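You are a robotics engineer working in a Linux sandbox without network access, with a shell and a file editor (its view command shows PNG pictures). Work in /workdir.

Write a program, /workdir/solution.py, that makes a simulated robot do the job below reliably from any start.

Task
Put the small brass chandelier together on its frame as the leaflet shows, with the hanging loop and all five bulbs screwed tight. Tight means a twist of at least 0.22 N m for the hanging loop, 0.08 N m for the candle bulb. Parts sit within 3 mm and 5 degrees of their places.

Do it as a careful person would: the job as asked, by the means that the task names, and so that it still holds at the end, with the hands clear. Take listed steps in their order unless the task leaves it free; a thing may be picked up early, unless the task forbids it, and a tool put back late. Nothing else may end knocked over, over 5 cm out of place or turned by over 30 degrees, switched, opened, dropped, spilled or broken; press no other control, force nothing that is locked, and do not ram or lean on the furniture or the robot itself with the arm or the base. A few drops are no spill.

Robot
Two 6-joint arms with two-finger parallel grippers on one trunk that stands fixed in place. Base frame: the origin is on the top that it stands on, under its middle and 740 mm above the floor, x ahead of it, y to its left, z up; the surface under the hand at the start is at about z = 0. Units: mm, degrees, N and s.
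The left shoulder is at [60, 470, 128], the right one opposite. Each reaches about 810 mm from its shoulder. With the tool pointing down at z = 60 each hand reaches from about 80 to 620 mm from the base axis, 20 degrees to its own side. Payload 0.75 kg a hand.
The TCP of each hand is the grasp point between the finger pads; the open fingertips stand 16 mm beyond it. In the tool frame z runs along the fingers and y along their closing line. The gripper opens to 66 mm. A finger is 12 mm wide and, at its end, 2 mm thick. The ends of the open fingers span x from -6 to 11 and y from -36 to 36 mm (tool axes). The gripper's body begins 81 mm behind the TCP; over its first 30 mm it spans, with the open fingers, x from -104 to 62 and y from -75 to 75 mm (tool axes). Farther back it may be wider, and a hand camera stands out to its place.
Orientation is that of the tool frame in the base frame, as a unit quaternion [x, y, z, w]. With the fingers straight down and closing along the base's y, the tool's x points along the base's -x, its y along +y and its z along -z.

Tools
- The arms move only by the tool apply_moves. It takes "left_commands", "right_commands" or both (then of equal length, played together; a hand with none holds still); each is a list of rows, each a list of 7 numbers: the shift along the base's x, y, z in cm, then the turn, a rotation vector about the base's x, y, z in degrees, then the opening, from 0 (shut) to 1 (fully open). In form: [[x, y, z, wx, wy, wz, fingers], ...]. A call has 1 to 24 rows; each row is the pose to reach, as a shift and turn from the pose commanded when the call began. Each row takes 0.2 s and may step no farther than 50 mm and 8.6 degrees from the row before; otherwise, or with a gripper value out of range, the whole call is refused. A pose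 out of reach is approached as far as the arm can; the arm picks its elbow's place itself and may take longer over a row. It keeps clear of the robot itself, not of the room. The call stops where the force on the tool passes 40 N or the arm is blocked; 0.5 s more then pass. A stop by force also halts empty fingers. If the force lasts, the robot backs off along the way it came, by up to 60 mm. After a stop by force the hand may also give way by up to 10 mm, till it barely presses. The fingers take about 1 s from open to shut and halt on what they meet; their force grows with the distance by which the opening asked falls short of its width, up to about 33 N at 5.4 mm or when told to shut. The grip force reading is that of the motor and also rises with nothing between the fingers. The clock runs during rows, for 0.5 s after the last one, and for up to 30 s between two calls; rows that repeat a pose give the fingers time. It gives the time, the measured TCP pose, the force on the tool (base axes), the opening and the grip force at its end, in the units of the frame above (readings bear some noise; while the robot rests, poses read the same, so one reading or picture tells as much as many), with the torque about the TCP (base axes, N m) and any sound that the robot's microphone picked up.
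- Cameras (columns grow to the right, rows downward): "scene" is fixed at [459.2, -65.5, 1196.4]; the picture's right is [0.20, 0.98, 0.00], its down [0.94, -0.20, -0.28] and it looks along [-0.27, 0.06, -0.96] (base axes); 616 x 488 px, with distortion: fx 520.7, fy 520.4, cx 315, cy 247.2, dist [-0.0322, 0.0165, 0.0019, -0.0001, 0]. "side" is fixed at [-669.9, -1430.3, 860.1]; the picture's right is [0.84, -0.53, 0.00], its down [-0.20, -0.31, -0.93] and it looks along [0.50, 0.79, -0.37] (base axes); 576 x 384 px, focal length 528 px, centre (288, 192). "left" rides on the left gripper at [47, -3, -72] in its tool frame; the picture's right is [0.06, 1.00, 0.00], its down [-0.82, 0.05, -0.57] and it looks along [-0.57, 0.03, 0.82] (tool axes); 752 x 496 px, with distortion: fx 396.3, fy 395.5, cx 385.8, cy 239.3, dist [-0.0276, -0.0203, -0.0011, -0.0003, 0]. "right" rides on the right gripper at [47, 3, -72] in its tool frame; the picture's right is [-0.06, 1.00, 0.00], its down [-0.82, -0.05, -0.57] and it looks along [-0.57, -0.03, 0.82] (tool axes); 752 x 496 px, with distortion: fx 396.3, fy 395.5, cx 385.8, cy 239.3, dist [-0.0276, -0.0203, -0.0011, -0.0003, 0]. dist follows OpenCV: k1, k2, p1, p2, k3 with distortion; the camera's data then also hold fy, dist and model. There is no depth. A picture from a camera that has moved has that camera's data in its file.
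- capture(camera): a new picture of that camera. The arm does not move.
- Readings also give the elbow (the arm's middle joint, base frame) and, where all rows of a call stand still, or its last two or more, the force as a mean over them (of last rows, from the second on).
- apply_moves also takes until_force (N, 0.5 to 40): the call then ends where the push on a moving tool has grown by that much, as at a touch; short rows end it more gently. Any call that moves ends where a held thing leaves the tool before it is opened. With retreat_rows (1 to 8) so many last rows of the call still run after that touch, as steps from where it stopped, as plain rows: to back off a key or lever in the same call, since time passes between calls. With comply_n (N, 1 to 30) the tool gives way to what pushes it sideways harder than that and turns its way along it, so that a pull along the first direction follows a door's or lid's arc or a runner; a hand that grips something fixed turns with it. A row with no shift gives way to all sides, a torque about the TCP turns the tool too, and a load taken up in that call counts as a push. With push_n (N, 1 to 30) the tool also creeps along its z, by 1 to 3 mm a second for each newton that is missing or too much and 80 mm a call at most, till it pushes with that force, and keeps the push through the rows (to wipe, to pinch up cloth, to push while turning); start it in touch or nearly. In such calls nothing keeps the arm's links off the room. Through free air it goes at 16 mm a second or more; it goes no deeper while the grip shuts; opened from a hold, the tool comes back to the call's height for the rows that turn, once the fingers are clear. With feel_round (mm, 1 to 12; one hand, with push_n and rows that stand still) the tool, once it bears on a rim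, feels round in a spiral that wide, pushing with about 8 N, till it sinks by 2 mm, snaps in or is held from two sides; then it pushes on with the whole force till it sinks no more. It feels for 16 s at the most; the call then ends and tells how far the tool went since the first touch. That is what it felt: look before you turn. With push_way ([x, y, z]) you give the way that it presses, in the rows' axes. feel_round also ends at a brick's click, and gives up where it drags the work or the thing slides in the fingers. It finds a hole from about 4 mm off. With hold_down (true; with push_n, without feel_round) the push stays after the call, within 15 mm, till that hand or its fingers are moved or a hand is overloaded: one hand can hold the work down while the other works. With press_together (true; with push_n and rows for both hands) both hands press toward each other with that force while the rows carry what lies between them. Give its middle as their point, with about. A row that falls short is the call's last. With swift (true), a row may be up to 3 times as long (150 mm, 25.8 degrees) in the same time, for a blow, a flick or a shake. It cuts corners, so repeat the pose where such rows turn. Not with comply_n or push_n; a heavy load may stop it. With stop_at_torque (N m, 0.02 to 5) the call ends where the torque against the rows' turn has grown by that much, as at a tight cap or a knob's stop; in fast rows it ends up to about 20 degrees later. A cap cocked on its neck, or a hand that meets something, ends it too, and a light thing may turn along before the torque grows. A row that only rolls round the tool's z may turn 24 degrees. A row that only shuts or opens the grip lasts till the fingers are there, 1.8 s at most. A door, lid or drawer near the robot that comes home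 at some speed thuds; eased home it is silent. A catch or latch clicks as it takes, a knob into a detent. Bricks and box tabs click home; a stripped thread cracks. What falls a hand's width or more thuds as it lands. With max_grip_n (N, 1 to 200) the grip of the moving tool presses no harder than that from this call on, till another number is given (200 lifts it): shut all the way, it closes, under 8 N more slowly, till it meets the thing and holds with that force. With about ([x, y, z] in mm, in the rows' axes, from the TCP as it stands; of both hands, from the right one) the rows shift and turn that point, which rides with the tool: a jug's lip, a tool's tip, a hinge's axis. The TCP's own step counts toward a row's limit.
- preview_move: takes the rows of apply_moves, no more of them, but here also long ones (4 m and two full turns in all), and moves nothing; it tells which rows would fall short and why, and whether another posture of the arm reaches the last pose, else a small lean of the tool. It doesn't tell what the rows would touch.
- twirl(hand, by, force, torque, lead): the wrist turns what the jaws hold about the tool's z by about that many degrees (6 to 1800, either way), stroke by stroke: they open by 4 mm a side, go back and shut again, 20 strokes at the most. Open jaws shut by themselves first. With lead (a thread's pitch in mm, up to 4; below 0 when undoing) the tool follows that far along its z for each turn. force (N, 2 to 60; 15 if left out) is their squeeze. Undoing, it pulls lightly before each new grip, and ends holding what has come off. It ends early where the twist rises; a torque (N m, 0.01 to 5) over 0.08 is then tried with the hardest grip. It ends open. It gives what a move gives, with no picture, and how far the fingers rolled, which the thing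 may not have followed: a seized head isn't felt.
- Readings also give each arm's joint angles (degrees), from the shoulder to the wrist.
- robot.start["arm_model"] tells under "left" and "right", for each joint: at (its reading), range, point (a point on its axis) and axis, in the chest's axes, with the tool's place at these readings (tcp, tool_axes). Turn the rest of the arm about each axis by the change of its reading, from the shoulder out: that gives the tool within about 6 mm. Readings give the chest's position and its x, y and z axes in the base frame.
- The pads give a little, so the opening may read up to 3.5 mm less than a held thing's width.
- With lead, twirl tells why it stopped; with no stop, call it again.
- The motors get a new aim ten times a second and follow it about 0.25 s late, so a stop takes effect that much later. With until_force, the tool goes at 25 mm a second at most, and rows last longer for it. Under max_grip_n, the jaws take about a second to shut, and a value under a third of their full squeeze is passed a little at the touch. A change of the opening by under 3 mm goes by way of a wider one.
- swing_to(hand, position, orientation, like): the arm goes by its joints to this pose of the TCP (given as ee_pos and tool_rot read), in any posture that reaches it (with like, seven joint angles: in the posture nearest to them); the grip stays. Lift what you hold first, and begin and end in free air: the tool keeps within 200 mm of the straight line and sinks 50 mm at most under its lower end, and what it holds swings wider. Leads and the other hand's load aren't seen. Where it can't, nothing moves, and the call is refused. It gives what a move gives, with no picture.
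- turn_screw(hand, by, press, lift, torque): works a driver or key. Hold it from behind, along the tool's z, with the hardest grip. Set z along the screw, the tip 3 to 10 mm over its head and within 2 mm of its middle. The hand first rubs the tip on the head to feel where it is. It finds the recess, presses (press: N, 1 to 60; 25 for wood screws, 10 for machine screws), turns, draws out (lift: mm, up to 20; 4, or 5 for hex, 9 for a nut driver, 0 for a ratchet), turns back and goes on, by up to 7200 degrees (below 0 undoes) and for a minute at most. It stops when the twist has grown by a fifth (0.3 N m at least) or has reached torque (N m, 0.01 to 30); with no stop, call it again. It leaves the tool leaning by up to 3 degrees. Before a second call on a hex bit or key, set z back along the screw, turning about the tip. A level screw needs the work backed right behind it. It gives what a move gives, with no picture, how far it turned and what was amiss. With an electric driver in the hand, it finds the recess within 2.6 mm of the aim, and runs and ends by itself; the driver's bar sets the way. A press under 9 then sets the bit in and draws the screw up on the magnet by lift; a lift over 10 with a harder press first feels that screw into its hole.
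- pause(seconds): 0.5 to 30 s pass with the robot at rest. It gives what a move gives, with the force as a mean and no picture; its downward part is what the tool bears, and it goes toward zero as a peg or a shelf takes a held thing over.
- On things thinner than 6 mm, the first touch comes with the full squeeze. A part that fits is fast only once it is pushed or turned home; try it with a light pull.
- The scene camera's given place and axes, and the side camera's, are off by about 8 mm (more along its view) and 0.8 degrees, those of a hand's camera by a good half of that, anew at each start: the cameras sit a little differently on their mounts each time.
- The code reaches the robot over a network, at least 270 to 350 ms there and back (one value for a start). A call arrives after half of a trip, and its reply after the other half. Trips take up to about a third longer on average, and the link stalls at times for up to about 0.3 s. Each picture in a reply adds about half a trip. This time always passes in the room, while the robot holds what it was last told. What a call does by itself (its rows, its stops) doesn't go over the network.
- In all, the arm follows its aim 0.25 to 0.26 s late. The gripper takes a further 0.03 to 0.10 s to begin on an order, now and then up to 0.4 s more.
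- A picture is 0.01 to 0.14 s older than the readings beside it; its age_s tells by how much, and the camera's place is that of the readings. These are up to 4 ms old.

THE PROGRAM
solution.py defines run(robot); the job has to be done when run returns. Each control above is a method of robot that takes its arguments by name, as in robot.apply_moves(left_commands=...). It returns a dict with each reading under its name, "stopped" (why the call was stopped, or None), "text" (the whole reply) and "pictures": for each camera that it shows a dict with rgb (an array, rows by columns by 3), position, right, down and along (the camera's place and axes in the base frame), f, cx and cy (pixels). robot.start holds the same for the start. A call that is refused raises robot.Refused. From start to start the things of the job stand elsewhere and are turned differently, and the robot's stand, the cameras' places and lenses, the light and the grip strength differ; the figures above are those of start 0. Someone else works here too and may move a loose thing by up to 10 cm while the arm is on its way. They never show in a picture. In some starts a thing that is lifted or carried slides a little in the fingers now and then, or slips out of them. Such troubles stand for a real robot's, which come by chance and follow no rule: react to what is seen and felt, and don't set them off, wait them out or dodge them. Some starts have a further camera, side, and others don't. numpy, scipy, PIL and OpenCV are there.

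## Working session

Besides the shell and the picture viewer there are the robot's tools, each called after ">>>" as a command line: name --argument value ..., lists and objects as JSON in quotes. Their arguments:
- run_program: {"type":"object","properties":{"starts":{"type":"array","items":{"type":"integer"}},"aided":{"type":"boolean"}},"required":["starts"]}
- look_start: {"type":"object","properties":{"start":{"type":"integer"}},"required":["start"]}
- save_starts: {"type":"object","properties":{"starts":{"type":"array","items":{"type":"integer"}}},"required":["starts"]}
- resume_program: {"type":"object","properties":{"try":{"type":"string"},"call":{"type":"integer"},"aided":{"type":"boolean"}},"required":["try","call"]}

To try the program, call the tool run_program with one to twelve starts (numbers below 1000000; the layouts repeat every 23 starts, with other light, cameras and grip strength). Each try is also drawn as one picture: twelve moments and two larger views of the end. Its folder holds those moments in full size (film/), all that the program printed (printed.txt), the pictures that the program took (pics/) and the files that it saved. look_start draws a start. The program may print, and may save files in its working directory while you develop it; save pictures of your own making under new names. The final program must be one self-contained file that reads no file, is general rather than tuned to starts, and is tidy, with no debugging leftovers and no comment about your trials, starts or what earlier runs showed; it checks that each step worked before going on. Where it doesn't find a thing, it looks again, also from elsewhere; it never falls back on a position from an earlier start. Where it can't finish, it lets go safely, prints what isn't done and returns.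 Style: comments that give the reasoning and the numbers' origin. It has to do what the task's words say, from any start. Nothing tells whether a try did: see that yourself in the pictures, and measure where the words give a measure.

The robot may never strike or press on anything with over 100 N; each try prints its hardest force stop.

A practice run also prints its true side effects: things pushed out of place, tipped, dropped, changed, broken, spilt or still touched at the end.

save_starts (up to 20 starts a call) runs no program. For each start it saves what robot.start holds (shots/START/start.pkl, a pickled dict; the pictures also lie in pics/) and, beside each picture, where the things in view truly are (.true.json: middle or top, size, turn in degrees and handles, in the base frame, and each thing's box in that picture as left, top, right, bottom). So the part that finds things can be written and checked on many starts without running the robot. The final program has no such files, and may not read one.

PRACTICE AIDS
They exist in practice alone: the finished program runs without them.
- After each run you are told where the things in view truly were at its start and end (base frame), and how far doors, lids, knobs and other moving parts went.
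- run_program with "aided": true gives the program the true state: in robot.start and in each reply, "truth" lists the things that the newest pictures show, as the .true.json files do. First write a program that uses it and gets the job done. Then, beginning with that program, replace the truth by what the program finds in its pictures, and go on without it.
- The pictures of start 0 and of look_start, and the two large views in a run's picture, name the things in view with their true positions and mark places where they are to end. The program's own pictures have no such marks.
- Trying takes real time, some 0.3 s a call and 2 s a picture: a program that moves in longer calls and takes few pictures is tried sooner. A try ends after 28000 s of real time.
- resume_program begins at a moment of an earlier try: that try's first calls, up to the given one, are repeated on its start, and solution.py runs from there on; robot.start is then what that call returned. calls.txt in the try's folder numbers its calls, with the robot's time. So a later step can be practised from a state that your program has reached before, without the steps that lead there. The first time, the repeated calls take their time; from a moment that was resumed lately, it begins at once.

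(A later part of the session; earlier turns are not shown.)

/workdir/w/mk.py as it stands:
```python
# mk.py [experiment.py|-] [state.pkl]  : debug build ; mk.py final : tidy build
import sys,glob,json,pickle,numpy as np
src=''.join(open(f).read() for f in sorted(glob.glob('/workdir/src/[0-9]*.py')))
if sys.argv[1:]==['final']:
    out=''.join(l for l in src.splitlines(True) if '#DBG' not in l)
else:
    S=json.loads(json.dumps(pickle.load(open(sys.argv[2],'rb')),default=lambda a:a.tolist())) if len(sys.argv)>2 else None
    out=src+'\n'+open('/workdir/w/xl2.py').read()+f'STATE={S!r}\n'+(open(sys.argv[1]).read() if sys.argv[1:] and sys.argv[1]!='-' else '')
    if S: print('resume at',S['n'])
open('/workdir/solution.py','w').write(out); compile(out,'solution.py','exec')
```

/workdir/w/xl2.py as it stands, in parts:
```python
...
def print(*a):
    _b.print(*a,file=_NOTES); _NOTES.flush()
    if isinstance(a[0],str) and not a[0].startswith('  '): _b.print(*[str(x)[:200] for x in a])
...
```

```bash
cd /workdir; export OMP_NUM_THREADS=1; python3 w/mk.py final; wc -l solution.py; awk 'length>120' solution.py | wc -l; grep -c -E "DBG|note\(|pickle|truth" solution.py; sed -n 420,760p solution.py
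```

```text
2056 solution.py
0
0

    def crossing(self, points, tangents):
        """Pixels of outline points, and the direction across the outline there."""
        pixels = self.project(points)
        way = unit(self.project(points + 0.2 * tangents) - pixels)
        return pixels, way[..., ::-1] * [1, -1]

    def edges(self, pixels, across, reach):
        """How far across from each pixel the likeliest edge lies, and how strong it is."""
        s = np.arange(-reach - 1, reach + 1.1, 0.5)
        line = pixels[:, None] + s[:, None] * across[:, None]
        tones = sum(sample(self.tones, line + side * across[:, None, ::-1] * [1, -1]) for side in (-1.2, 0, 1.2)) / 3
        change = np.linalg.norm(tones[:, 2:] - tones[:, :-2], axis=2) * (sample(self.free, line)[:, 1:-1] > 0.9)
        a, b, c, s = change[:, :-2], change[:, 1:-1], change[:, 2:], s[2:-2]
        peaks = b * ((b >= a) & (b > c))
        best = np.arange(len(b)), (peaks * np.exp(-(s / reach) ** 2)).argmax(1)
        between_samples = 0.25 * (a - c)[best] / np.minimum((a - 2 * b + c)[best], -1e-6)
        return s[best[1]] + np.clip(between_samples, -0.5, 0.5), peaks[best]


def match(picture, shape, T, tries, blur, others=()):
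    """How well the edges follow the shape at each of the poses tries (all near T), and how much
    of its outline is in view there; both are 1 at the most."""
    points, tangents = picture.outline(shape, T, others, spacing=max(3, 2 * blur))
    if len(points) < 5:
        return np.zeros((2, len(tries)))
    few = slice(0, None, len(points) // 150 + 1)
    x, y = picture.crossing(points[few], tangents[few])[1].T
    pixels = picture.project(put(tries.astype(np.float32), put(inv(T), points[few]).astype(np.float32)))
    grain = sample(picture.grain(blur), pixels).reshape(len(tries), -1)
    return grain @ np.c_[x * x - y * y, 2 * x * y].ravel() / len(x), sample(picture.free, pixels).mean(1)


class Fit:
    """Moves a shape from the pose T till its outline lies on the edges in all the pictures.

    spread: how far (3 shifts, 3 turns; in the axes of pivot and about it) it may lie from guess.
    reaches: how many pixels to either side each round looks for an edge."""

    def __init__(self, pictures, shape, T, pivot, spread, reaches, others=(), guess=None):
        guess = T if guess is None else guess
        step = between(np.eye(4), inv(pivot) @ T @ inv(guess) @ pivot)
        for reach in reaches:
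            self.T = pivot @ pose(step[:3], step[3:]) @ inv(pivot) @ guess
            self.sureness = np.diag(1 / np.square(spread, dtype=float))
            pull = -self.sureness @ step
            self.seen = self.hits = 0
            for picture in pictures:
                points, tangents = picture.outline(shape, self.T, others)
                if len(points) == 0:
                    continue
                free = picture.shows(points)
                if not free.any():
                    continue
                points = points[free]
                pixels, across = picture.crossing(points, tangents[free])
                off, strength = picture.edges(pixels, across, reach)
                shift = np.stack([((picture.project(points + 0.1 * axis) - pixels) * across).sum(1) * 10
                                  for axis in pivot[:3, :3].T], 1)
                slope = np.c_[shift, np.radians(np.cross(put(inv(pivot), points) - step[:3], shift))]
                # Faint edges count little, and so do those that disagree with the rest. Neighbouring
                # points err together, so each is trusted to 2 pixels only.
                weight = np.clip((strength - 2) / 8, 0, 1) / (1 + (off / max(0.7, reach / 4)) ** 2) ** 2 / 4
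                self.sureness += slope.T @ (slope * weight[:, None])
                pull += slope.T @ (weight * off)
                self.seen += len(points)
                self.hits += int(((abs(off) < 1.2) & (strength > 3)).sum())
            step = step + np.linalg.solve(self.sureness, pull)
        self.T = pivot @ pose(step[:3], step[3:]) @ inv(pivot) @ guess
        self.share = self.hits / max(self.seen, 1)


def grid(*axes):
    return np.stack(np.meshgrid(*axes, indexing="ij"), -1).reshape(-1, len(axes))


def span(half, step):
    return np.arange(-round(half / step), round(half / step) + 1) * step


def poses(steps):
    """Poses from rows of a shift and a rotation vector."""
    T = np.tile(np.eye(4), (len(steps), 1, 1))
    T[:, :3, :3], T[:, :3, 3] = Rotation.from_rotvec(steps[:, 3:], degrees=True).as_matrix(), steps[:, :3]
    return T


# -------------------------------------------------------------------- arms

# Friction lets each joint trail its aim by about this much (degrees). The aim is set that far ahead.
PLAY = np.array([0.11, 0.55, 0.42, 0.11, 0.16, 0.12])
FULL_WIDTH = 66.0
# How far each error of an arm may be from zero: foot shift and lean, joint zeros, camera shift and turn.
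ERROR_SPREAD = np.array([5, 5, 5, 0.4, 0.4, 0.7, 0.7, 0.7, 2, 2, 3, 4.5, 4.5, 4.5, 0.45, 0.45, 0.45])


def hold_up(q):
    """The aim at which the soft joints rest at q under the arm's weight (fitted to aims and readings)."""
    upper, fore, roll, bend = np.radians([q[..., 1] + 11, q[..., 1] + q[..., 2], q[..., 3], q[..., 4]])
    sin, cos, none = np.sin, np.cos, 0 * upper
    sag = [none, 0.75 * sin(upper) + 0.5 * sin(fore), 0.5 * sin(fore), -0.55 * sin(fore) * sin(roll) * sin(bend),
           0.3 * (sin(fore) * cos(roll) * cos(bend) + cos(fore) * sin(bend)), none]
    return q - np.stack(sag, -1)


class Arm:
    """One arm. Its readings are off by up to a centimetre and some degrees, but in a fixed way;
    error holds what is known of that, and all poses here are the true ones."""

    def __init__(self, robot, hand):
        self.robot, self.hand = robot, hand
        self.error = NO_ERROR
        self.opening = 1.0
        self.held = None
        self.wary = False  # it has met something unknown on its last way
        self.take(robot.start)
        self.aim = hold_up(self.q)
        self.mount = inv(self.reading) @ camera_pose(robot.start["pictures"][hand])
        self.view = self.develop(robot.start["pictures"][hand])  # tells what the open fingers leave free

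    def take(self, reply):
        self.reply = reply
        self.reading = read_pose(self.hand, reply)
        # The pose is read more finely than the joints, but tells them only away from a straight elbow or wrist.
        coarse, fine = read_joints(self.hand, reply), inverse(self.hand, self.reading)
        self.q = fine if abs(fine - coarse).max() < 0.5 else coarse
        self.width = reply[self.hand + "_grip_width"]
        self.force = np.array(reply.get(self.hand + "_mean force", reply[self.hand + "_wrist_force"]))
        self.moment = np.array(reply[self.hand + "_moment"])

    def true(self, q, error):
        """Turns a pose as read at the joint angles q into the true one."""
        return forward(self.hand, q, error) @ inv(forward(self.hand, q))

    @property
    def tool(self):
        return self.true(self.q, self.error) @ self.reading

    def lens(self, error):
        """The camera's true pose in the tool frame."""
        return moved(self.mount, error[11:])

    def joints_for(self, T):
        return inverse(self.hand, T, self.error)

    def send(self, aims, **options):
        """Takes the joints' aim through these values, one a row. Returns why it stopped, or None."""
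        for first in range(0, len(aims), 24):
            before, self.aim = self.aim, aims[first:first + 24][-1]
            start, *targets = forward(self.hand, np.array([before, *aims[first:first + 24]]))
            steps = [between(start, T) for T in targets]
            rows = [[*map(float, step[:3] / 10), *map(float, step[3:]), float(self.opening)] for step in steps]
            try:
                self.take(self.robot.apply_moves(**{self.hand + "_commands": rows}, **options))
            except self.robot.Refused as refusal:
                self.aim = before
                raise Trouble(f"a move of the {self.hand} arm was refused: {refusal}")
            stopped = self.reply["stopped"] or ("out of reach" if "out of reach" in self.reply["text"] else None)
            if stopped:
                self.aim = hold_up(self.q)
                self.wait(1)  # fingers that have lost their part need that long to show it
            if self.held:
                self.held.T = self.tool @ self.held.in_hand
                if self.width < 1:
                    thing, self.held = self.held, None
                    raise Lost(thing)
            if stopped:
                return stopped

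    def wait(self, seconds):
        self.take(self.robot.pause(seconds=seconds))

    def glide(self, aims, speed=40, **options):
        """Takes the aim along a chain of values, at most speed mm and 8 degrees a row."""
        chain = [self.aim]
        for aim in aims:
            chain += list(np.linspace(chain[-1], aim, int(abs(aim - chain[-1]).max() / 0.1) + 2)[1:])
        T = forward(self.hand, np.array(chain))
        cost = np.maximum(np.linalg.norm(np.diff(T[:, :3, 3], axis=0), axis=1) / speed,
                          np.linalg.norm(np.diff(T[:, :3, :3], axis=0), axis=(1, 2)) / (2 ** 0.5 * np.radians(8)))
        cost = np.r_[0, np.cumsum(cost)]
        rows = np.searchsorted(cost, np.linspace(0, cost[-1], int(cost[-1]) + 2)[1:-1])
        return self.send([chain[k] for k in rows] + [chain[-1]] * 2, **options)

    def follow(self, path, speed=40, touching=False, **options):
        """Goes along a path of joint angles, which ends in free air unless touching is set."""
        lead, aims = np.clip(self.aim - hold_up(self.q), -PLAY, PLAY), []
        for a, b in zip([self.q, *path], path):
            lead = lead + (PLAY * np.sign(b - a) - lead) * np.clip(abs(b - a) / 0.2 - 0.3, 0, 1)
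            aims.append(hold_up(b) + lead)
        stopped = self.glide(aims, speed, **options)
        if not touching:
            # A free joint rests within its play of the aim; any more is an error of the reckoned aim.
            self.aim = hold_up(self.q) + np.clip(self.aim - hold_up(self.q), -PLAY, PLAY)
        return stopped

    def straight(self, goal, start=None):
        """Joint path on which the tool goes straight to the pose goal."""
        start = self.tool if start is None else start
        step = between(start, goal)
        count = int(max(np.linalg.norm(step[:3]) / 10, np.linalg.norm(step[3:]) / 3)) + 1
        return self.joints_for(np.array([moved(start, step * k / count) for k in range(1, count + 1)]))

    def settle(self, goal, within=0.7, point=np.zeros(3), tries=5):
        """Corrects in free air till a point that rides with the tool is that near its goal."""
        for _ in range(tries):
            off = np.linalg.norm(put(goal, point[None]) - put(self.tool, point[None]))
            near = off < within and np.linalg.norm(between(self.tool, goal)[3:]) < max(0.8, within)
            if near or self.follow([self.joints_for(goal)]):
                return

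    def grip(self, width, force=200):
        """Sets the fingers to a width; 0 shuts them, with at most the given force."""
        self.opening = min(1.0, width / FULL_WIDTH)
        self.send([self.aim], max_grip_n=force)

    def shut(self, force):
        self.grip(0, force)
        self.wait(0.5)

    def relax(self):
        """Takes the aim back to where the hand is, so that it presses on nothing."""
        self.glide([hold_up(self.q)], speed=15)

    def feel_round(self):
        """Presses down, and spirals outward if the held part bears on a rim."""
        self.send([self.aim] * 2, push_n=6, feel_round=4, push_way=[0, 0, -1])
        self.aim = hold_up(self.q)

    def picture(self):
        shot = self.robot.capture(camera=self.hand)["pictures"][self.hand]
        return self.develop(shot)

    def develop(self, shot):
        """A picture of the hand's camera, with its true pose and without the fingers."""
        picture = Picture(shot)
        picture.arm, picture.q, picture.reading = self, self.q, self.reading
        picture.T = self.camera(picture, self.error)
        for side in (-1, 1):
            corners = (FINGER + [0, self.width / 2, 0]) * [1, side, 1]
            picture.blank(put(picture.T @ inv(self.lens(self.error)), corners), 4)
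        return picture

    def camera(self, picture, error):
        return self.true(picture.q, error) @ picture.reading @ self.lens(error)


# ---------------------------------------------------------------- planning
# The arm is a set of balls (x, y, z, radius), the room a cloud of points on all surfaces.

def row(start, end, count, radius):
    return np.c_[np.linspace(start, end, count), np.full(count, radius)]


# One finger (y outward from its pad) tapers from 10 x 2 mm at its end to 60 x 22 mm at its root.
FINGER_BALLS = np.vstack([row([x0, y, z], [x1, y, z], n, r) for z, x0, x1, y, n, r in (
    (14, -1, 6, 1.5, 3, 2), (8, -3, 7, 2.5, 3, 3), (0, -5, 7, 4, 3, 4), (-10, -9, 9, 6, 3, 5.5),
    (-22, -13, 10, 9, 3, 7.5), (-36, -17, 13, 12, 3, 10), (-52, -22, 17, 15, 3, 12), (-68, -14, 10, 15, 2, 13))])
BODY_BALLS = np.vstack([
    row([-18, -62, -94], [-18, 62, -94], 6, 21), row([14, -62, -94], [14, 62, -94], 6, 21),  # the fingers' rail
    row([-90, -15, -116], [-90, 15, -116], 2, 27), row([-62, -15, -122], [-62, 15, -122], 2, 27),  # bracket
    row([-5, 0, -125], [0, 0, -200], 4, 38), [[50, 0, -80, 15], [36, 0, -95, 15]]])  # motors, camera
FOREARM_BALLS = row([0, 0, -300], [0, 0, -35], 8, 38)
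UPPER_ARM_BALLS = row([-60, 0, -230], [-45, 0, 0], 7, 38)
# The robot's own fixed parts: the foot of an arm, and the mast, which leans away from the work.
ARM_FOOT = Lathe([(0, 0), (105, 0), (105, 8), (70, 10), (70, 80), (55, 85), (55, 165), (0, 165)])
MAST = Lathe([(0, 0), (54, 0), (54, 50), (42, 55), (35, 120), (10, 200), (10, 600), (0, 600)])
ROBOT_FIXED = np.vstack([MAST.skin[::3], *[ARM_FOOT.skin[::4] + SHOULDER[hand] * [1, 1, 0] for hand in HANDS]])
# The robot refuses to take a hand nearer to an arm's foot than about this (mapped with preview_move).
FOOT_GUARD = Lathe([(0, 0), (117, 0), (117, 85), (66, 87), (66, 200), (0, 200)])
GUARDS = np.vstack([FOOT_GUARD.skin[::3] + SHOULDER[hand] * [1, 1, 0] for hand in HANDS])
# The arms stay near the table: there is a wall behind it and other work to its left.
FAR_BOUND, LEFT_BOUND, RIGHT_BOUND = 680.0, 700.0, -850.0


def reachable(q):
    return ((q > JOINT_LOW) & (q < JOINT_HIGH)).all(-1)


def arm_balls(arm, q, width):
    """Middles and radii of the balls of hand, forearm and upper arm, at joint angles q (n, 6)."""
    T = links(arm.hand, q, arm.error)
    finger = FINGER_BALLS + [0, width / 2, 0, 0]
    hand = np.vstack([finger, finger * [1, -1, 1, 1], BODY_BALLS])
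    return [(put(U, balls[:, :3]), balls[:, 3]) for U, balls in ((T[5], hand), (T[2], FOREARM_BALLS),
                                                                 (T[1], UPPER_ARM_BALLS))]


class Room:
    """What an arm has to keep clear of. floor: the height below which anything may be."""

    def __init__(self, arm, other_balls, clouds, floor):
        self.arm, self.floor = arm, floor
        shell = unit(grid(*[(-1, 0, 1)] * 3))
        for middles, radii in other_balls:
            clouds = [*clouds, (middles[0, :, None] + (radii[:, None, None] + 15) * shell).reshape(-1, 3)]
        self.tree = cKDTree(np.vstack([*clouds, ROBOT_FIXED, GUARDS]), compact_nodes=False)

    def gap(self, middles, radii, limit):
        """Least gap between the room and each set of balls, up to limit."""
        x, y, z = np.moveaxis(middles, -1, 0)
        inside = np.min([FAR_BOUND - x, LEFT_BOUND - y, y - RIGHT_BOUND, z - self.floor], 0)
        gaps = np.minimum(inside - radii, limit).min(1)
        for k in (radii < 14, radii >= 14):
            if k.any():
                far = self.tree.query(middles[:, k], distance_upper_bound=limit + radii[k].max())[0]
                gaps = np.minimum(gaps, (far - radii[k]).min(1))
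        return gaps

    def clearance(self, q, width, load=None, limit=25):
        """Least gap at each of the joint angles q (n, 6), -99 out of reach. load: points that ride with the tool."""
        gaps = np.full(len(q), -99.0)
        ok = reachable(q)
        if ok.any():
            hand, forearm, upper = arm_balls(self.arm, q[ok], width)
            found = [self.gap(*hand, limit), self.gap(*forearm, limit)]
            # The hand against its own upper arm, and its bracket against its own forearm. The arm
            # knows itself well, so a fifth of the usual gap will do.
            for some, other, spare in ((slice(0, None, 3), upper, 0), (slice(-10, -6), forearm, 22)):
                apart = np.linalg.norm(hand[0][:, some, None] - other[0][:, None], axis=-1)
                found.append(5 * ((apart - hand[1][some, None] - other[1]).min((1, 2)) + spare))
            if load is not None:
                points = put(forward(self.arm.hand, q[ok], self.arm.error), load)
                found.append(self.gap(points, np.full(len(load), 2.0), limit))
            gaps[ok] = np.min(found, 0)
        return gaps

    def route(self, goal, width, load, rng, margin=20):
        """A joint path from where the arm is to the joint angles goal, by the shortest free chain of
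        waypoints that are strewn above both ends and toward the shoulder."""
        arm = self.arm
        ends = np.array([np.clip(arm.q, JOINT_LOW + 0.1, JOINT_HIGH - 0.1), goal])
        end_gaps = self.clearance(ends, width, load, margin + 2)
        end_places = forward(arm.hand, ends, arm.error)

        def free(a, b, margin):
            q = np.linspace(a, b, int(abs(b - a).max() / 1.5) + 2)
            places = forward(arm.hand, q, arm.error)[:, None, :3, 3]
            # Near its ends the path may be as tight as the ends are.
            need = (end_gaps - 2 + 0.2 * np.linalg.norm(places - end_places[:, :3, 3], axis=2)).min(1)
            return (self.clearance(q, width, load, margin) >= np.minimum(need, margin)).all()
```

```bash
cd /workdir; sed -n 760,1130p solution.py
```

```text
            return (self.clearance(q, width, load, margin) >= np.minimum(need, margin)).all()

        if free(*ends, margin):
            return [goal]
        for count, wide, margin in ((60, 1, margin), (150, 2, margin), (250, 2, margin / 2)):
            T = end_places[rng.integers(2, size=count)]
            steps = rng.normal(size=(count, 6)) * rng.random((count, 1)) * [60, 60, 0, 4, 4, 30] * wide
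            steps[:, :2] += (SHOULDER[arm.hand] - T[:, :3, 3])[:, :2] * 0.6 * rng.random((count, 1)) ** 2
            steps[:, 2] = rng.uniform(0, 260, count)
            q = arm.joints_for(np.array([moved(U, step) for U, step in zip(T, steps)]))
            q = np.clip(q, JOINT_LOW + 1, JOINT_HIGH - 1)
            nodes = np.vstack([ends, q[self.clearance(q, width, load, margin) >= min(margin, end_gaps.min())]])
            cost = np.linalg.norm((nodes[:, None] - nodes) * [2, 2, 2, 1, 1, 0.5], axis=2) + 10
            tried = set()
            for _ in range(4 * count):
                before = dijkstra(cost, indices=1, return_predecessors=True)[1]
                if before[0] < 0:
                    break
                chain = [0]
                while chain[-1] != 1:
                    chain.append(before[chain[-1]])
                for i, j in zip(chain, chain[1:]):
                    if (i, j) not in tried and not free(nodes[i], nodes[j], margin):
                        cost[i, j] = cost[j, i] = 0
                        break
                    tried.add((i, j))
                else:
                    return list(nodes[chain[1:]])
        raise Trouble(f"the {arm.hand} arm finds no free way")


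def hand_pose(yaw, pitch):
    """The tool pointing down, then tipped forward by pitch toward the compass direction yaw.
    Its camera is then behind and under it."""
    return spin(2, yaw) @ spin(1, 180 - np.asarray(pitch))


# ------------------------------------------------------------ the workplace

class Thing:
    def __init__(self, kind, T):
        self.kind, self.shape, self.T = kind, SHAPES[kind], T
        self.place = None  # the place on the frame that it is on
        self.aside = self.how = self.grip = self.in_hand = self.spare_spot = None  # set when it is picked up


class Site:
    """What is known of the workplace, and the ways of looking at it and moving about in it."""

    def __init__(self, robot):
        self.robot = robot
        self.rng = np.random.default_rng(0)
        self.left, self.right = self.arms = [Arm(robot, hand) for hand in HANDS]
        self.frame = self.first_frame = None
        self.frame_fixed = False
        self.sightings = []
        self.things = []
        self.floor = 0.0

    # -- moving

    def other(self, arm):
        return self.right if arm is self.left else self.left

    def parked(self, arm):
        """Joint angles that take the arm up and aside, out of the way of the other one."""
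        side = np.sign(SHOULDER[arm.hand][1])
        return inverse(arm.hand, pose([230, 400 * side, 340]) @ hand_pose(-20 * side, 25))

    def room(self, arm, without=None, other_q=None):
        """The arm's surroundings but for one thing, with the other arm parked or at other_q."""
        clouds = [put(thing.T, thing.shape.skin) for thing in self.things if thing not in (arm.held, without)]
        if self.frame is not None:
            clouds.append(put(self.frame, FRAME.skin))
        other = self.other(arm)
        other_q = self.parked(other) if other_q is None else other_q
        return Room(arm, arm_balls(other, other_q[None], other.width), clouds, self.floor)

    def load(self, arm):
        return None if arm.held is None else put(arm.held.in_hand, arm.held.shape.skin[::12])

    def margin(self, arm):
        """The gap kept in free moves; wide while the arm's errors are little known."""
        return 20 if sum(picture.arm is arm for picture, _, _ in self.sightings) > 2 else 35

    def travel(self, arm, q):
        """Takes the arm through free air to the joint angles q."""
        for _ in range(3):
            room = self.room(arm, other_q=self.other(arm).q)
            way = room.route(q, arm.width, self.load(arm), self.rng, self.margin(arm))
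            stopped = arm.follow(way, speed=10 if arm.wary else 40)
            arm.wary = np.linalg.norm(arm.tool[:3, 3] - forward(arm.hand, q, arm.error)[:3, 3]) > 12
            if not arm.wary:
                return
            # The robot tells of a lost part only at the next move, which that cuts short.
            if stopped and stopped != "out of reach" and "left the tool" not in stopped:
                raise Trouble(f"the {arm.hand} arm was stopped: {stopped}")
        raise Trouble(f"the {arm.hand} arm does not get where it should")

    def park(self, arm):
        if abs(arm.q - self.parked(arm)).max() > 5:
            self.travel(arm, self.parked(arm))
        if arm.opening < 1 and not arm.held:
            arm.grip(FULL_WIDTH)

    def park_both(self):
        for arm in sorted(self.arms, key=lambda arm: -abs(arm.tool[1, 3])):
            self.park(arm)

    # -- finding the frame, and the arms' errors by it

    def overviews(self):
        """Pictures of the table's middle, as many as are asked for: by the fixed cameras, then by each hand."""
        self.park_both()
        for camera in [name for name in ("scene", "side") if name in self.robot.start["pictures"]]:
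            picture = Picture(self.robot.capture(camera=camera)["pictures"][camera])
            picture.robot = self.body()
            yield picture
        for arm, side in zip(self.arms, (1, -1)):
            self.travel(arm, arm.joints_for(pose([190, 150 * side, 360]) @ hand_pose(-50 * side, -5)))
            picture = arm.picture()
            picture.robot = self.body(arm)
            self.park(arm)
            yield picture

    def find_frame(self):
        """Tries the frame at every place within the arms' reach; it looks the same every 72 degrees.
        Returns the picture that shows it."""
        tile = poses(grid(span(48, 4), span(48, 4), [0], [0], [0], [0]))
        for picture in self.overviews():
            # A hand's camera is nearer and may be turned by some degrees, which shows as a lean of the frame.
            blur, lean, reaches = (1.2, 0.1, (4, 3, 3, 2)) if picture.arm is None else (2.5, 4, range(12, 1, -1))
            found = []
            for x, y, yaw in grid([200, 300, 400, 500], span(100, 100), span(32, 8)):
                T = pose([x, y, 0], [0, 0, yaw])
                score = match(picture, FRAME, T, tile @ T, blur)[0]
                found.append((score.max(), tile[score.argmax()] @ T))
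            T = max(found, key=lambda pair: pair[0])[1]
            fit = Fit([picture], FRAME, T, T, [10, 10, 4 * lean, lean, lean, 5], reaches)
            if fit.share > 0.55 and fit.hits > 80:
                self.frame = self.first_frame = pose([*fit.T[:2, 3], 0], [0, 0, between(np.eye(4), fit.T)[5]])
                return picture
        raise Trouble("the frame is not found")

    def blockers(self, but=None):
        return [(thing.shape, thing.T) for thing in self.things if thing is not but]

    def sight_frame(self, picture):
        """Measures the frame in a hand's picture and learns the arm's errors from that."""
        arm, T = picture.arm, self.frame
        known = sum(other.arm is arm for other, _, _ in self.sightings)
        others = self.blockers()
        if known < 5:
            # The camera may still be turned by some degrees from where it is thought to be.
            doubt = 7 if known == 0 else 4
            steps = grid([0], [0], span(12, 12), span(doubt, 0.6), span(doubt, 0.6), span(doubt, 2.3))
            tries = picture.T @ poses(steps) @ inv(picture.T) @ T
            T = tries[match(picture, FRAME, T, tries, 2.5, others)[0].argmax()]
        reaches = (10, 8, 6, 5, 4, 3, 3) if known < 5 else (6, 4, 3, 3)
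        fit = Fit([picture], FRAME, T, picture.T, [15, 15, 15, 5, 5, 5], reaches, others, guess=self.frame)
        if fit.hits < 120 or fit.share < 0.6:
            return False
        self.sightings.append((picture.bare(), inv(picture.T) @ fit.T, np.linalg.cholesky(fit.sureness).T))
        self.calibrate(arm)
        picture.T = arm.camera(picture, arm.error)
        return True

    def calibrate(self, arm):
        """The errors of the arm, and at first the frame's place, that best explain all sightings of the frame."""
        arms = [arm] if self.frame_fixed else self.arms

        def frame(x):
            return self.frame if self.frame_fixed else moved(self.first_frame, np.r_[x[-3:-1], 0, 0, 0, x[-1]])

        def misfit(x):
            errors = dict(zip(arms, x[:-3].reshape(-1, len(NO_ERROR))))
            out = [x / np.r_[np.tile(ERROR_SPREAD, len(arms)), 15, 15, 2]]
            for picture, seen, weight in self.sightings:
                if picture.arm in errors:
                    camera = picture.arm.camera(picture, errors[picture.arm])
                    off = weight @ between(np.eye(4), inv(camera) @ frame(x) @ inv(seen))
                    out.append(off / (1 + off @ off / 25) ** 0.25)  # a wrong sighting must not spoil the rest
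            return np.concatenate(out)

        x = np.r_[np.concatenate([one.error for one in arms]), between(self.first_frame, self.frame)[[0, 1, 5]]]
        x = least_squares(misfit, x, method="lm", max_nfev=8 * len(x)).x
        self.frame = frame(x)
        for one, error in zip(arms, x[:-3].reshape(-1, len(NO_ERROR))):
            one.error = error

    # -- looking

    def body(self, but=None):
        """The robot as sets of balls, but for the hand of one arm."""
        return [(ROBOT_FIXED, 10.0)] + [(middles[0], radii) for arm in self.arms
                                        for middles, radii in arm_balls(arm, arm.q[None], arm.width)[arm is but:]]

    def look(self, arm, picture=None):
        picture = picture or arm.picture()
        picture.robot = self.body(arm)
        picture.sighted = self.sight_frame(picture)
        return picture

    def outlooks(self, arm, points, count=1500):
        """Free poses of the arm: their joint angles, the camera's place, and which points it sees from there."""
        rng = self.rng
        T = hand_pose(rng.uniform(-180, 180, count), rng.uniform(-35, 35, count)) @ spin(0, rng.uniform(-20, 20, count))
        lens = arm.lens(arm.error)
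        aim = points[rng.integers(len(points), size=count)] + rng.normal(size=(count, 3)) * [40, 40, 0]
        T[:, :3, 3] = aim - (T @ lens)[:, :3, 2] * rng.uniform(170, 450, (count, 1)) - (T @ lens)[:, :3, 3]
        q = arm.joints_for(T)
        free = self.room(arm).clearance(q, arm.width, self.load(arm), 45) > self.margin(arm)
        keep = free & (abs(T[:, 0, 3] - 330) < 230)
        cameras = T[keep] @ lens
        view = arm.view
        return q[keep], cameras[:, :3, 3], view.shows(put(view.T @ inv(cameras), points))

    def learn_arm(self, arm, count=5):
        """Looks at the frame from postures that differ as much as they can."""
        points = put(self.frame, FRAME.skin[::200])
        q, _, seen = self.outlooks(arm, points, 4000)
        q = q[seen.mean(1) > min(0.7, np.quantile(seen.mean(1), 0.8))]
        used, pictures = [arm.q], []
        for _ in range(2 * count):
            apart = np.linalg.norm((q[:, None] - used) * [1.5, 1.5, 1.5, 1, 1, 0.5], axis=2)
            used.append(q[(apart.min(1) - 0.4 * apart[:, -1]).argmax()])
            self.travel(arm, used[-1])
            pictures.append(self.look(arm))
            if sum(picture.sighted for picture in pictures) == count:
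                return pictures
        raise Trouble(f"the {arm.hand} camera does not see the frame")



# -------------------------------------------------------- finding the parts

STOCK = {"bulb": 5, "column": 1, "crown": 1, "loop": 1, "sleeve": 5}
TALLEST = SHAPES["leaflet"].skin[:, 2].max()  # of all on the table
# Points over the part of the table that a hand can reach.
TABLE = grid(np.arange(0, 560, 50.0), span(500, 50), [25.0])
TABLE = TABLE[cKDTree(ROBOT_FIXED[:, :2]).query(TABLE[:, :2])[0] > 10]


def on_table(kind, T):
    """The pose T, shifted so that the part rests on the table with its middle over the origin."""
    x, y, _ = put(T, SHAPES[kind].middle[None])[0]
    return pose([-x, -y, -put(T, SHAPES[kind].skin)[:, 2].min()]) @ T


def tipped(kind, tilts, yaws, rolls=(0,)):
    """Such poses for the part rolled about its axis, tipped and turned by these angles."""
    return np.concatenate([spin(2, yaws) @ on_table(kind, spin(0, tilt) @ spin(2, roll))
                           for tilt, roll in grid(tilts, rolls)])


HALF_TURN, FULL_TURN = np.arange(0, 180, 15.0), np.arange(0, 360, 15.0)
STANDING = {"bulb": pose([0, 0, 8])[None], "column": pose()[None], "crown": pose()[None],
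            "loop": spin(2, HALF_TURN), "sleeve": pose()[None]}
# The tilts are those of the long sides of each part's convex outline. A bulb may lie on its holder, too.
LYING = {"bulb": np.concatenate([pose([0, 0, z]) @ tipped("bulb", [80], FULL_TURN) for z in (0, 22)]),
         "column": tipped("column", [85, 101], FULL_TURN),
         "crown": np.r_[tipped("crown", [55], FULL_TURN), tipped("crown", [180], [0])],
         "loop": tipped("loop", [101], FULL_TURN), "sleeve": tipped("sleeve", [90], HALF_TURN)}
# A part that has fallen against something may lean at any angle.
LEANING = {kind: tipped(kind, HALF_TURN[1:], FULL_TURN, HALF_TURN[::2] if kind == "loop" else [0]) for kind in STOCK}


def likely(pictures, shape, rests, points, step, count):
    """The poses near the points at which the edges in the pictures best follow the shape's outline,
    with their scores, best first. rests: the ways it may stand or lie; step: the search grid's."""
    shifts = grid(span(12 * step, step), span(12 * step, step), [0], [0], [0], [0])
    tile, found = poses(shifts), []
    for x, y in points[0, :2] + np.unique(np.round((points - points[0])[:, :2] / (25 * step)), axis=0) * 25 * step:
        near = [picture for picture in pictures if picture.shows(shifts[::4, :3] + [x, y, shape.middle[2]]).any()]
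        for T in pose([x, y, 0]) @ rests if near else ():
            tries = tile @ T
            score, seen = np.sum([match(picture, shape, T, tries, 1 + step / 3) for picture in near], 0)
            score = score / (seen + 1)  # what few pictures show counts less
            for _ in range(3):
                k = score.argmax()
                found.append((score[k], tries[k]))
                score[np.linalg.norm(shifts - shifts[k], axis=1) < 8 * step] = 0
    best = []
    for score, T in sorted(found, key=lambda pair: -pair[0]):
        if len(best) < count and all(np.linalg.norm((T - U)[:2, 3]) > 8 * step for _, U in best):
            best.append((score, T))
    return best


def busy_spots(pictures, points, count):
    """The places near the points at which the pictures show most edges, whatever their shape."""
    spots, edges, seen = points[:, None] + grid(span(20, 10), span(20, 10), [0]), 0, 1
    for picture in pictures:
        pixels = picture.project(spots)
        edges += sample(cv2.GaussianBlur(np.linalg.norm(picture.grain(0.5), axis=2), (0, 0), 12), pixels)
        seen += sample(cv2.GaussianBlur(picture.free, (0, 0), 12), pixels)
    spots, score, found = spots.reshape(-1, 3), (edges / seen).ravel(), []
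    for _ in range(count):
        found.append(spots[score.argmax()])
        score[np.linalg.norm(spots - found[-1], axis=1) < 40] = 0
    return np.array(found)


class Search(Site):
    def uncluttered(self, picture):
        """The picture without the robot, the frame and what is on it, and the leaflet."""
        out = picture.twin()
        out.blank_balls(put(self.frame, FRAME.skin[::3]), 4.0)
        for middles, radii in picture.robot:
            out.blank_balls(middles, radii)
        for thing in self.things:
            if thing.place or thing.kind == "leaflet":
                out.blank(put(thing.T, thing.shape.skin[::5]), 2)
        return out

    def look_over(self, arm, points, most):
        """Takes pictures till each of the points has been seen from three sides."""
        q, eyes, seen = self.outlooks(arm, points)
        sight = eyes[:, None] - points
        worth = seen * np.clip(1.6 - np.linalg.norm(sight, axis=2) / 450, 0, 1)
        need, pictures = np.full(len(points), 2.2), []
        while len(q) and len(pictures) < most and (need > 0).mean() > 0.1:
            gain = worth @ need.clip(0) ** 2
            k = (gain / (1 + np.linalg.norm(q - arm.q, axis=1) / 600)).argmax()
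            self.travel(arm, q[k])
            pictures.append(self.look(arm))
            shown = self.uncluttered(pictures[-1]).shows(points)
            need -= worth[k] * np.where(shown, 1, 0.3)
            # Looking again along nearly the same line tells little more.
            worth = worth * np.where(seen[k] & ((unit(sight) * unit(sight[k])).sum(2) > np.cos(np.radians(18))), 0.2, 1)
        return pictures

    def look_round(self, points, most):
        """Each hand looks over those of the points that lie on its side."""
        pictures = []
        self.park_both()
        for arm in self.arms:
            own = points[points[:, 1] * SHOULDER[arm.hand][1] >= 0]
            if len(own) > len(points) / 5:
                pictures += self.look_over(arm, own, most)
                self.park(arm)
        return pictures

    def find_leaflet(self, pictures=()):
        """It stands beyond the frame's middle, turned more or less to the robot."""
        shape, points = SHAPES["leaflet"], TABLE[(TABLE[:, 0] > 400) & (abs(TABLE[:, 1]) < 400)]
        others = [(FRAME, self.frame), *self.blockers()]
        for _ in range(3):
            if pictures:
                views = [self.uncluttered(picture) for picture in pictures]
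                score, T = likely(views, shape, spin(2, span(48, 4) - 90), points + [50, 0, 0], 8, 1)[0]
                # A printed line runs 6 mm inside each side, and a fit that starts near it may stay there.
                fit = max([Fit(pictures, shape, T @ pose([x, 0, 0]), T, [20, 20, 1, 0.3, 0.3, 4], (8, 8, 6, 6, 4, 4),
                               others, guess=T) for x in (0, -8, 8)], key=lambda fit: fit.hits)
                # A camera that sees little of the frame may be some millimetres from where it is thought to be.
                checks = [Fit([picture], shape, fit.T, picture.T, [2, 2, 2, 0.4, 0.4, 0.4], (8, 6, 4), others)
                          for picture in pictures]
                if sum(check.hits for check in checks) > max(150, 0.75 * sum(check.seen for check in checks)):
                    self.things.append(Thing("leaflet", fit.T))
                    return self.things[-1]
            self.floor = TALLEST
            pictures = [*pictures, *self.look_round(points + [0, 0, 100], 3)]
            self.floor = 0.0
        raise Trouble("the leaflet is not found")

    def middle(self, thing):
        return put(thing.T, thing.shape.middle[None])[0]

    def loose(self, *kinds):
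        return [thing for thing in self.things if thing.kind in kinds and not thing.place]
```

```bash
cd /workdir; n=$(grep -n "handling a part" solution.py | cut -d: -f1); sed -n 1130,${n}p solution.py; a=$(grep -n "^class Slider" solution.py | cut -d: -f1); b=$(grep -n "a leaflet that is in the way" solution.py | cut -d: -f1); sed -n $((a-40)),${b}p solution.py
```

```text
    def missing(self):
        counts = {kind: count - sum(thing.kind == kind for thing in self.things) for kind, count in STOCK.items()}
        return {kind: count for kind, count in counts.items() if count > 0}

    def refit(self, pictures, thing):
        """Fits a thing that rests on the table; only one that lies may be tilted otherwise than thought."""
        tilt = 0.3 if thing.T[2, 2] > 0.999 else 5
        return Fit(pictures, thing.shape, thing.T, pose(self.middle(thing)), [4, 4, 0.2 + tilt / 3, tilt, tilt, 15],
                   (6, 5, 4, 3, 3, 3, 3), [(FRAME, self.frame), *self.blockers(thing)])

    def seek(self, pictures, views, rests, points):
        """Adds those of the missing parts that rest near the points in one of these ways."""
        fits = []
        for kind in self.missing():
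            shape = SHAPES[kind]
            for score, T in likely(views, shape, rests[kind], points, 3, STOCK[kind] + 3):
                if score > 0.15:
                    alike = rests[kind][np.linalg.norm((rests[kind] - T)[:, :3, :3], axis=(1, 2)) < 0.8]  # 33 degrees
                    for score, T in likely(views, shape, alike, put(T, shape.middle[None]), 1, 1):
                        fits.append((self.refit(pictures, Thing(kind, T)), kind, score))
        for fit, kind, score in sorted(fits, key=lambda found: -found[0].share):
            thing = Thing(kind, fit.T)
            apart = all(np.linalg.norm(self.middle(thing) - self.middle(other)) > 22 for other in self.things
                        if other.kind in STOCK)
            # Of a true part's outline mostly four fifths lie on edges, of a chance likeness under two
            # thirds, and that has a low score as well.
            true = fit.share > (0.66 if score < 0.37 else 0.58) and fit.hits > 35 and score > 0.22
            if true and apart and kind in self.missing():
                self.things.append(thing)
                self.blank(views, thing)

    def blank(self, views, thing):
        for view in views:
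            view.blank(put(thing.T, thing.shape.skin[::5]), 0)

    def identify(self, pictures, points):
        """Forgets the loose things that the pictures no longer show, and seeks those that are missing."""
        views = [self.uncluttered(picture) for picture in pictures]
        for thing in self.loose(*STOCK, "holder"):
            fit = self.refit(pictures, thing)
            if fit.seen > 60 and fit.share < 0.45:
                self.things.remove(thing)
            elif thing.kind in STOCK:
                self.blank(views, thing)
        self.seek(pictures, views, STANDING, points)
        bulbs = [thing.T[:3, 3] for thing in self.loose("bulb") if thing.T[2, 2] > 0.9]
        if bulbs and not self.loose("holder"):
            for _, T in likely(views, SHAPES["holder"], spin(2, span(90, 3)), np.mean(bulbs, 0)[None], 3, 1):
                fit = self.refit(pictures, Thing("holder", T))
                if fit.share > 0.5:
                    self.things.append(Thing("holder", fit.T))
        # The more ways to rest there are, the longer the search; so the likeliest spots come first.
        spots = busy_spots(views, points, 4) if self.missing() else ()
        for rests in (LYING, LEANING):
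            for spot in spots:
                self.seek(pictures, views, rests, spot[None])
        self.seek(pictures, views, LYING, points)

    def survey(self, near=None):
        """Looks for all missing parts, first near a point if one is given, then everywhere and from new sides."""
        pictures = []
        for reach in (150, 300, np.inf, np.inf) if near is not None else (np.inf,) * 3:
            points = TABLE if near is None else TABLE[np.linalg.norm((TABLE - near)[:, :2], axis=1) < reach]
            self.park_both()
            self.floor = SHAPES["bulb"].skin[:, 2].max() + 10  # the tallest loose part, in its holder
            pictures = pictures[-14:] + self.look_round(points, 7)
            self.floor = 0.0
            for picture in pictures:
                picture.T = picture.arm.camera(picture, picture.arm.error)
            self.frame_fixed = True
            self.identify(pictures, points)
            if not self.missing():
                return
        raise Stuck("not found: " + ", ".join(self.missing()))

    def begin(self):
        """Finds the frame, learns the arms' errors, and finds the leaflet, the one tall thing in the way."""
        self.floor = TALLEST
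        overview, pictures = self.find_frame(), []
        for arm in self.arms:
            pictures += self.learn_arm(arm)
            self.park(arm)
        for picture in pictures:
            picture.T = picture.arm.camera(picture, picture.arm.error)
        overview.T = self.frame @ inv(self.first_frame) @ overview.T
        self.find_leaflet([overview, *pictures])


# ---------------------------------------------------------- handling a part


def hold_at(room, point, hands, sureness, width=0):
    """The hold with those of the hand's poses that get the fingers' ends to a point best."""
    tools = pose(point) @ hands
    tools = tools[room.clearance(room.arm.joints_for(tools), width, limit=3) > 2]
    score = rate(room, [drawn_back(tools), drawn_back(tools, 0.5), tools], width)
    order = np.argsort(-score)[:min(100, (score > 0).sum())]
    return Hold(sureness, width, tools[order], score[order])


def pinches(room, thing):
    """The fingers take the part anyhow, in its middle or near one end."""
    hands = TIPS[abs(TIPS[:, 2, 1]) < 0.4] @ pose([0, 0, 6])
    points = put(thing.T, np.outer([0.3, 1, 1.7], thing.shape.middle))
    return [hold_at(room, point, hands, 1, width) for point in points for width in (open_for(0), FULL_WIDTH)]


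def hooks(room, thing):
    """The shut fingers reach into the loop's ring, or bear on the column's waist or on the crown's top.
    That also rights a crown that lies on its side."""
    hands, skin = TIPS[TIPS[:, 2, 2] < -0.6], put(thing.T, thing.shape.skin)
    if thing.kind == "loop" and abs(thing.T[2, 1]) > 0.9:
        return [hold_at(room, put(thing.T, RING).mean(0) - 2 * UP, hands, 1)]
    if thing.kind == "column" and abs(thing.T[2, 2]) < 0.5:
        return [hold_at(room, put(thing.T, 9 * UP[None])[0] + 14 * UP, hands, 0.1)]
    if thing.kind == "crown":
        return [hold_at(room, skin[skin[:, 2] > skin[:, 2].max() - 1.5].mean(0), hands, 0.3)]
    return []


def push(room, thing, way):
    """The shut fingers go behind the part. If they leant over it, they would pin it to the table."""
    skin = put(thing.T, thing.shape.skin)
    middle = skin.mean(0)
    x, y, _ = middle + way * (((skin - middle) @ way).min() - 12)
    z = skin[:, 2].min() + (6 if thing.kind == "loop" else 15)
    return hold_at(room, [x, y, z], TIPS[TIPS[:, :3, 2] @ way > -0.5], 0.7)


class Slider(Hands):
    """For a part that has fallen to where it can't be picked up."""

    def rate_spot(self, room, spot):
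        """A part had best lie where it has room, out from under the frame, and well in reach."""
        space = min(100, room.tree.query(spot + UP * [[0], [60]])[0].min())
        outward = min(np.linalg.norm(spot - self.frame[:3, 3]), SOCKET_CIRCLE + 60)
        reach = min(abs(np.linalg.norm((spot - shoulder)[:2]) - BEST_REACH) for shoulder in SHOULDER.values())
        astray = max(0, np.linalg.norm((TABLE - spot)[:, :2], axis=1).min() - 35)
        return space + 0.5 * outward - 0.1 * reach - 3 * astray

    def choose_slide(self, place):
        """The arm, the part, the fingers' opening, and the tool's poses before and after the stroke
        along the table that promises most."""
        best = (-np.inf, None)
        for thing, arm in itertools.product(self.parts_for(place), self.arms):
            middle, skin = self.middle(thing), put(thing.T, thing.shape.skin[::10])
            room, full_room = self.room(arm, thing), self.room(arm)
            holds = pinches(full_room, thing) + hooks(room, thing)
            for way in spin(2, FULL_TURN)[:, :3, 0]:
                gaps = room.tree.query(skin + way * np.arange(0, 125, 5)[:, None, None])[0].min(1)
                free = 5 * np.argmin(np.r_[gaps > min(gaps[0] - 1, 3), False])
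                lengths = [length for length in (30, 50, 75, 120) if length < free]
                for hold in [push(full_room, thing, way), *holds] if lengths else ():
                    for length in lengths if len(hold.tools) else ():
                        chain = [pose(way * gone) @ hold.tools for gone in np.arange(length + 8, 0, -20)[::-1]]
                        score = np.minimum(hold.score, rate(room, [*chain, drawn_back(chain[-1])], hold.width))
                        gain = self.rate_spot(room, middle + way * length) - self.rate_spot(room, middle)
                        k, total = score.argmax(), hold.sureness * (gain + score.max())
                        if score[k] > 0 and total > best[0]:
                            best = total, (arm, thing, hold.width, hold.tools[k], chain[-1][k])
        if best[1] is None:
            raise Stuck(f"neither hand gets at the {place.kind}")
        return best[1]

    def slide(self, arm, thing, width, start, end):
        self.park(self.other(arm))
        arm.grip(width, 10)
        self.travel(arm, arm.joints_for(drawn_back(start)))
        arm.follow(arm.straight(drawn_back(start, 0.25)), speed=8)
        arm.settle(drawn_back(start, 0.25), 1.2)
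        # The joints' friction lets the hand rise by some 4 mm on its way. So shut fingers aim a little
        # lower where they pass over the table, and well lower where they bear on top of the part.
        lower = 0 if width else 7 if (start @ FINGER_END)[2, 3] > 20 else 3
        start, end = raised(start, -lower), raised(end, -lower)
        arm.follow(arm.straight(start), speed=2, touching=True)
        arm.shut(10)
        arm.follow(arm.straight(end, start), speed=4, touching=True, until_force=20)
        thing.T = pose(between(start, arm.tool)[:3] * [1, 1, 0]) @ thing.T
        arm.relax()
        arm.grip(width, 10)
        self.withdraw(arm)


# ------------------------------------------------- a leaflet that is in the way
```

```bash
cd /workdir; cat w/mk.py; tail -c 200 src/70_site.py | cat -A | tail -5
```

```text
# mk.py [experiment.py|-] [state.pkl]  : debug build ; mk.py final : tidy build
import sys,glob,json,pickle,numpy as np
src=''.join(open(f).read() for f in sorted(glob.glob('/workdir/src/[0-9]*.py')))
if sys.argv[1:]==['final']:
    out=''.join(l for l in src.splitlines(True) if '#DBG' not in l)
else:
    S=json.loads(json.dumps(pickle.load(open(sys.argv[2],'rb')),default=lambda a:a.tolist())) if len(sys.argv)>2 else None
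    out=src+'\n'+open('/workdir/w/xl2.py').read()+f'STATE={S!r}\n'+(open(sys.argv[1]).read() if sys.argv[1:] and sys.argv[1]!='-' else '')
    if S: print('resume at',S['n'])
open('/workdir/solution.py','w').write(out); compile(out,'solution.py','exec')
es.append(self.look(arm))$
            if sum(picture.sighted for picture in pictures) == count:$
                return pictures$
        raise Trouble(f"the {arm.hand} camera does not see the frame")$
$
```

```bash
cd /workdir; python3 - <<'E'
p='src/70_site.py'; s=open(p).read().rstrip('\n')+'\n'; open(p,'w').write(s)
E
python3 w/mk.py final; python3 - <<'E'
import ast,re,collections
s=open('/workdir/solution.py').read()
print('triple blanks',s.count('\n\n\n\n'))
t=ast.parse(s)
names=collections.Counter(re.findall(r'[A-Za-z_]\w*',s))
for n in ast.walk(t):
    if isinstance(n,(ast.FunctionDef,ast.ClassDef)) and names[n.name]<2: print('unused',n.name)
    if isinstance(n,ast.Name) and isinstance(n.ctx,ast.Store) and names[n.id]<2: print('unused var',n.id)
    if isinstance(n,ast.Attribute) and isinstance(n.ctx,ast.Store) and names[n.attr]<2: print('unused attr',n.attr)
E
md5sum solution.py; cp solution.py /tmp/final_A.py
```

```text
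triple blanks 0
a8661ddb8822d437ae81903aec80d561  solution.py
```

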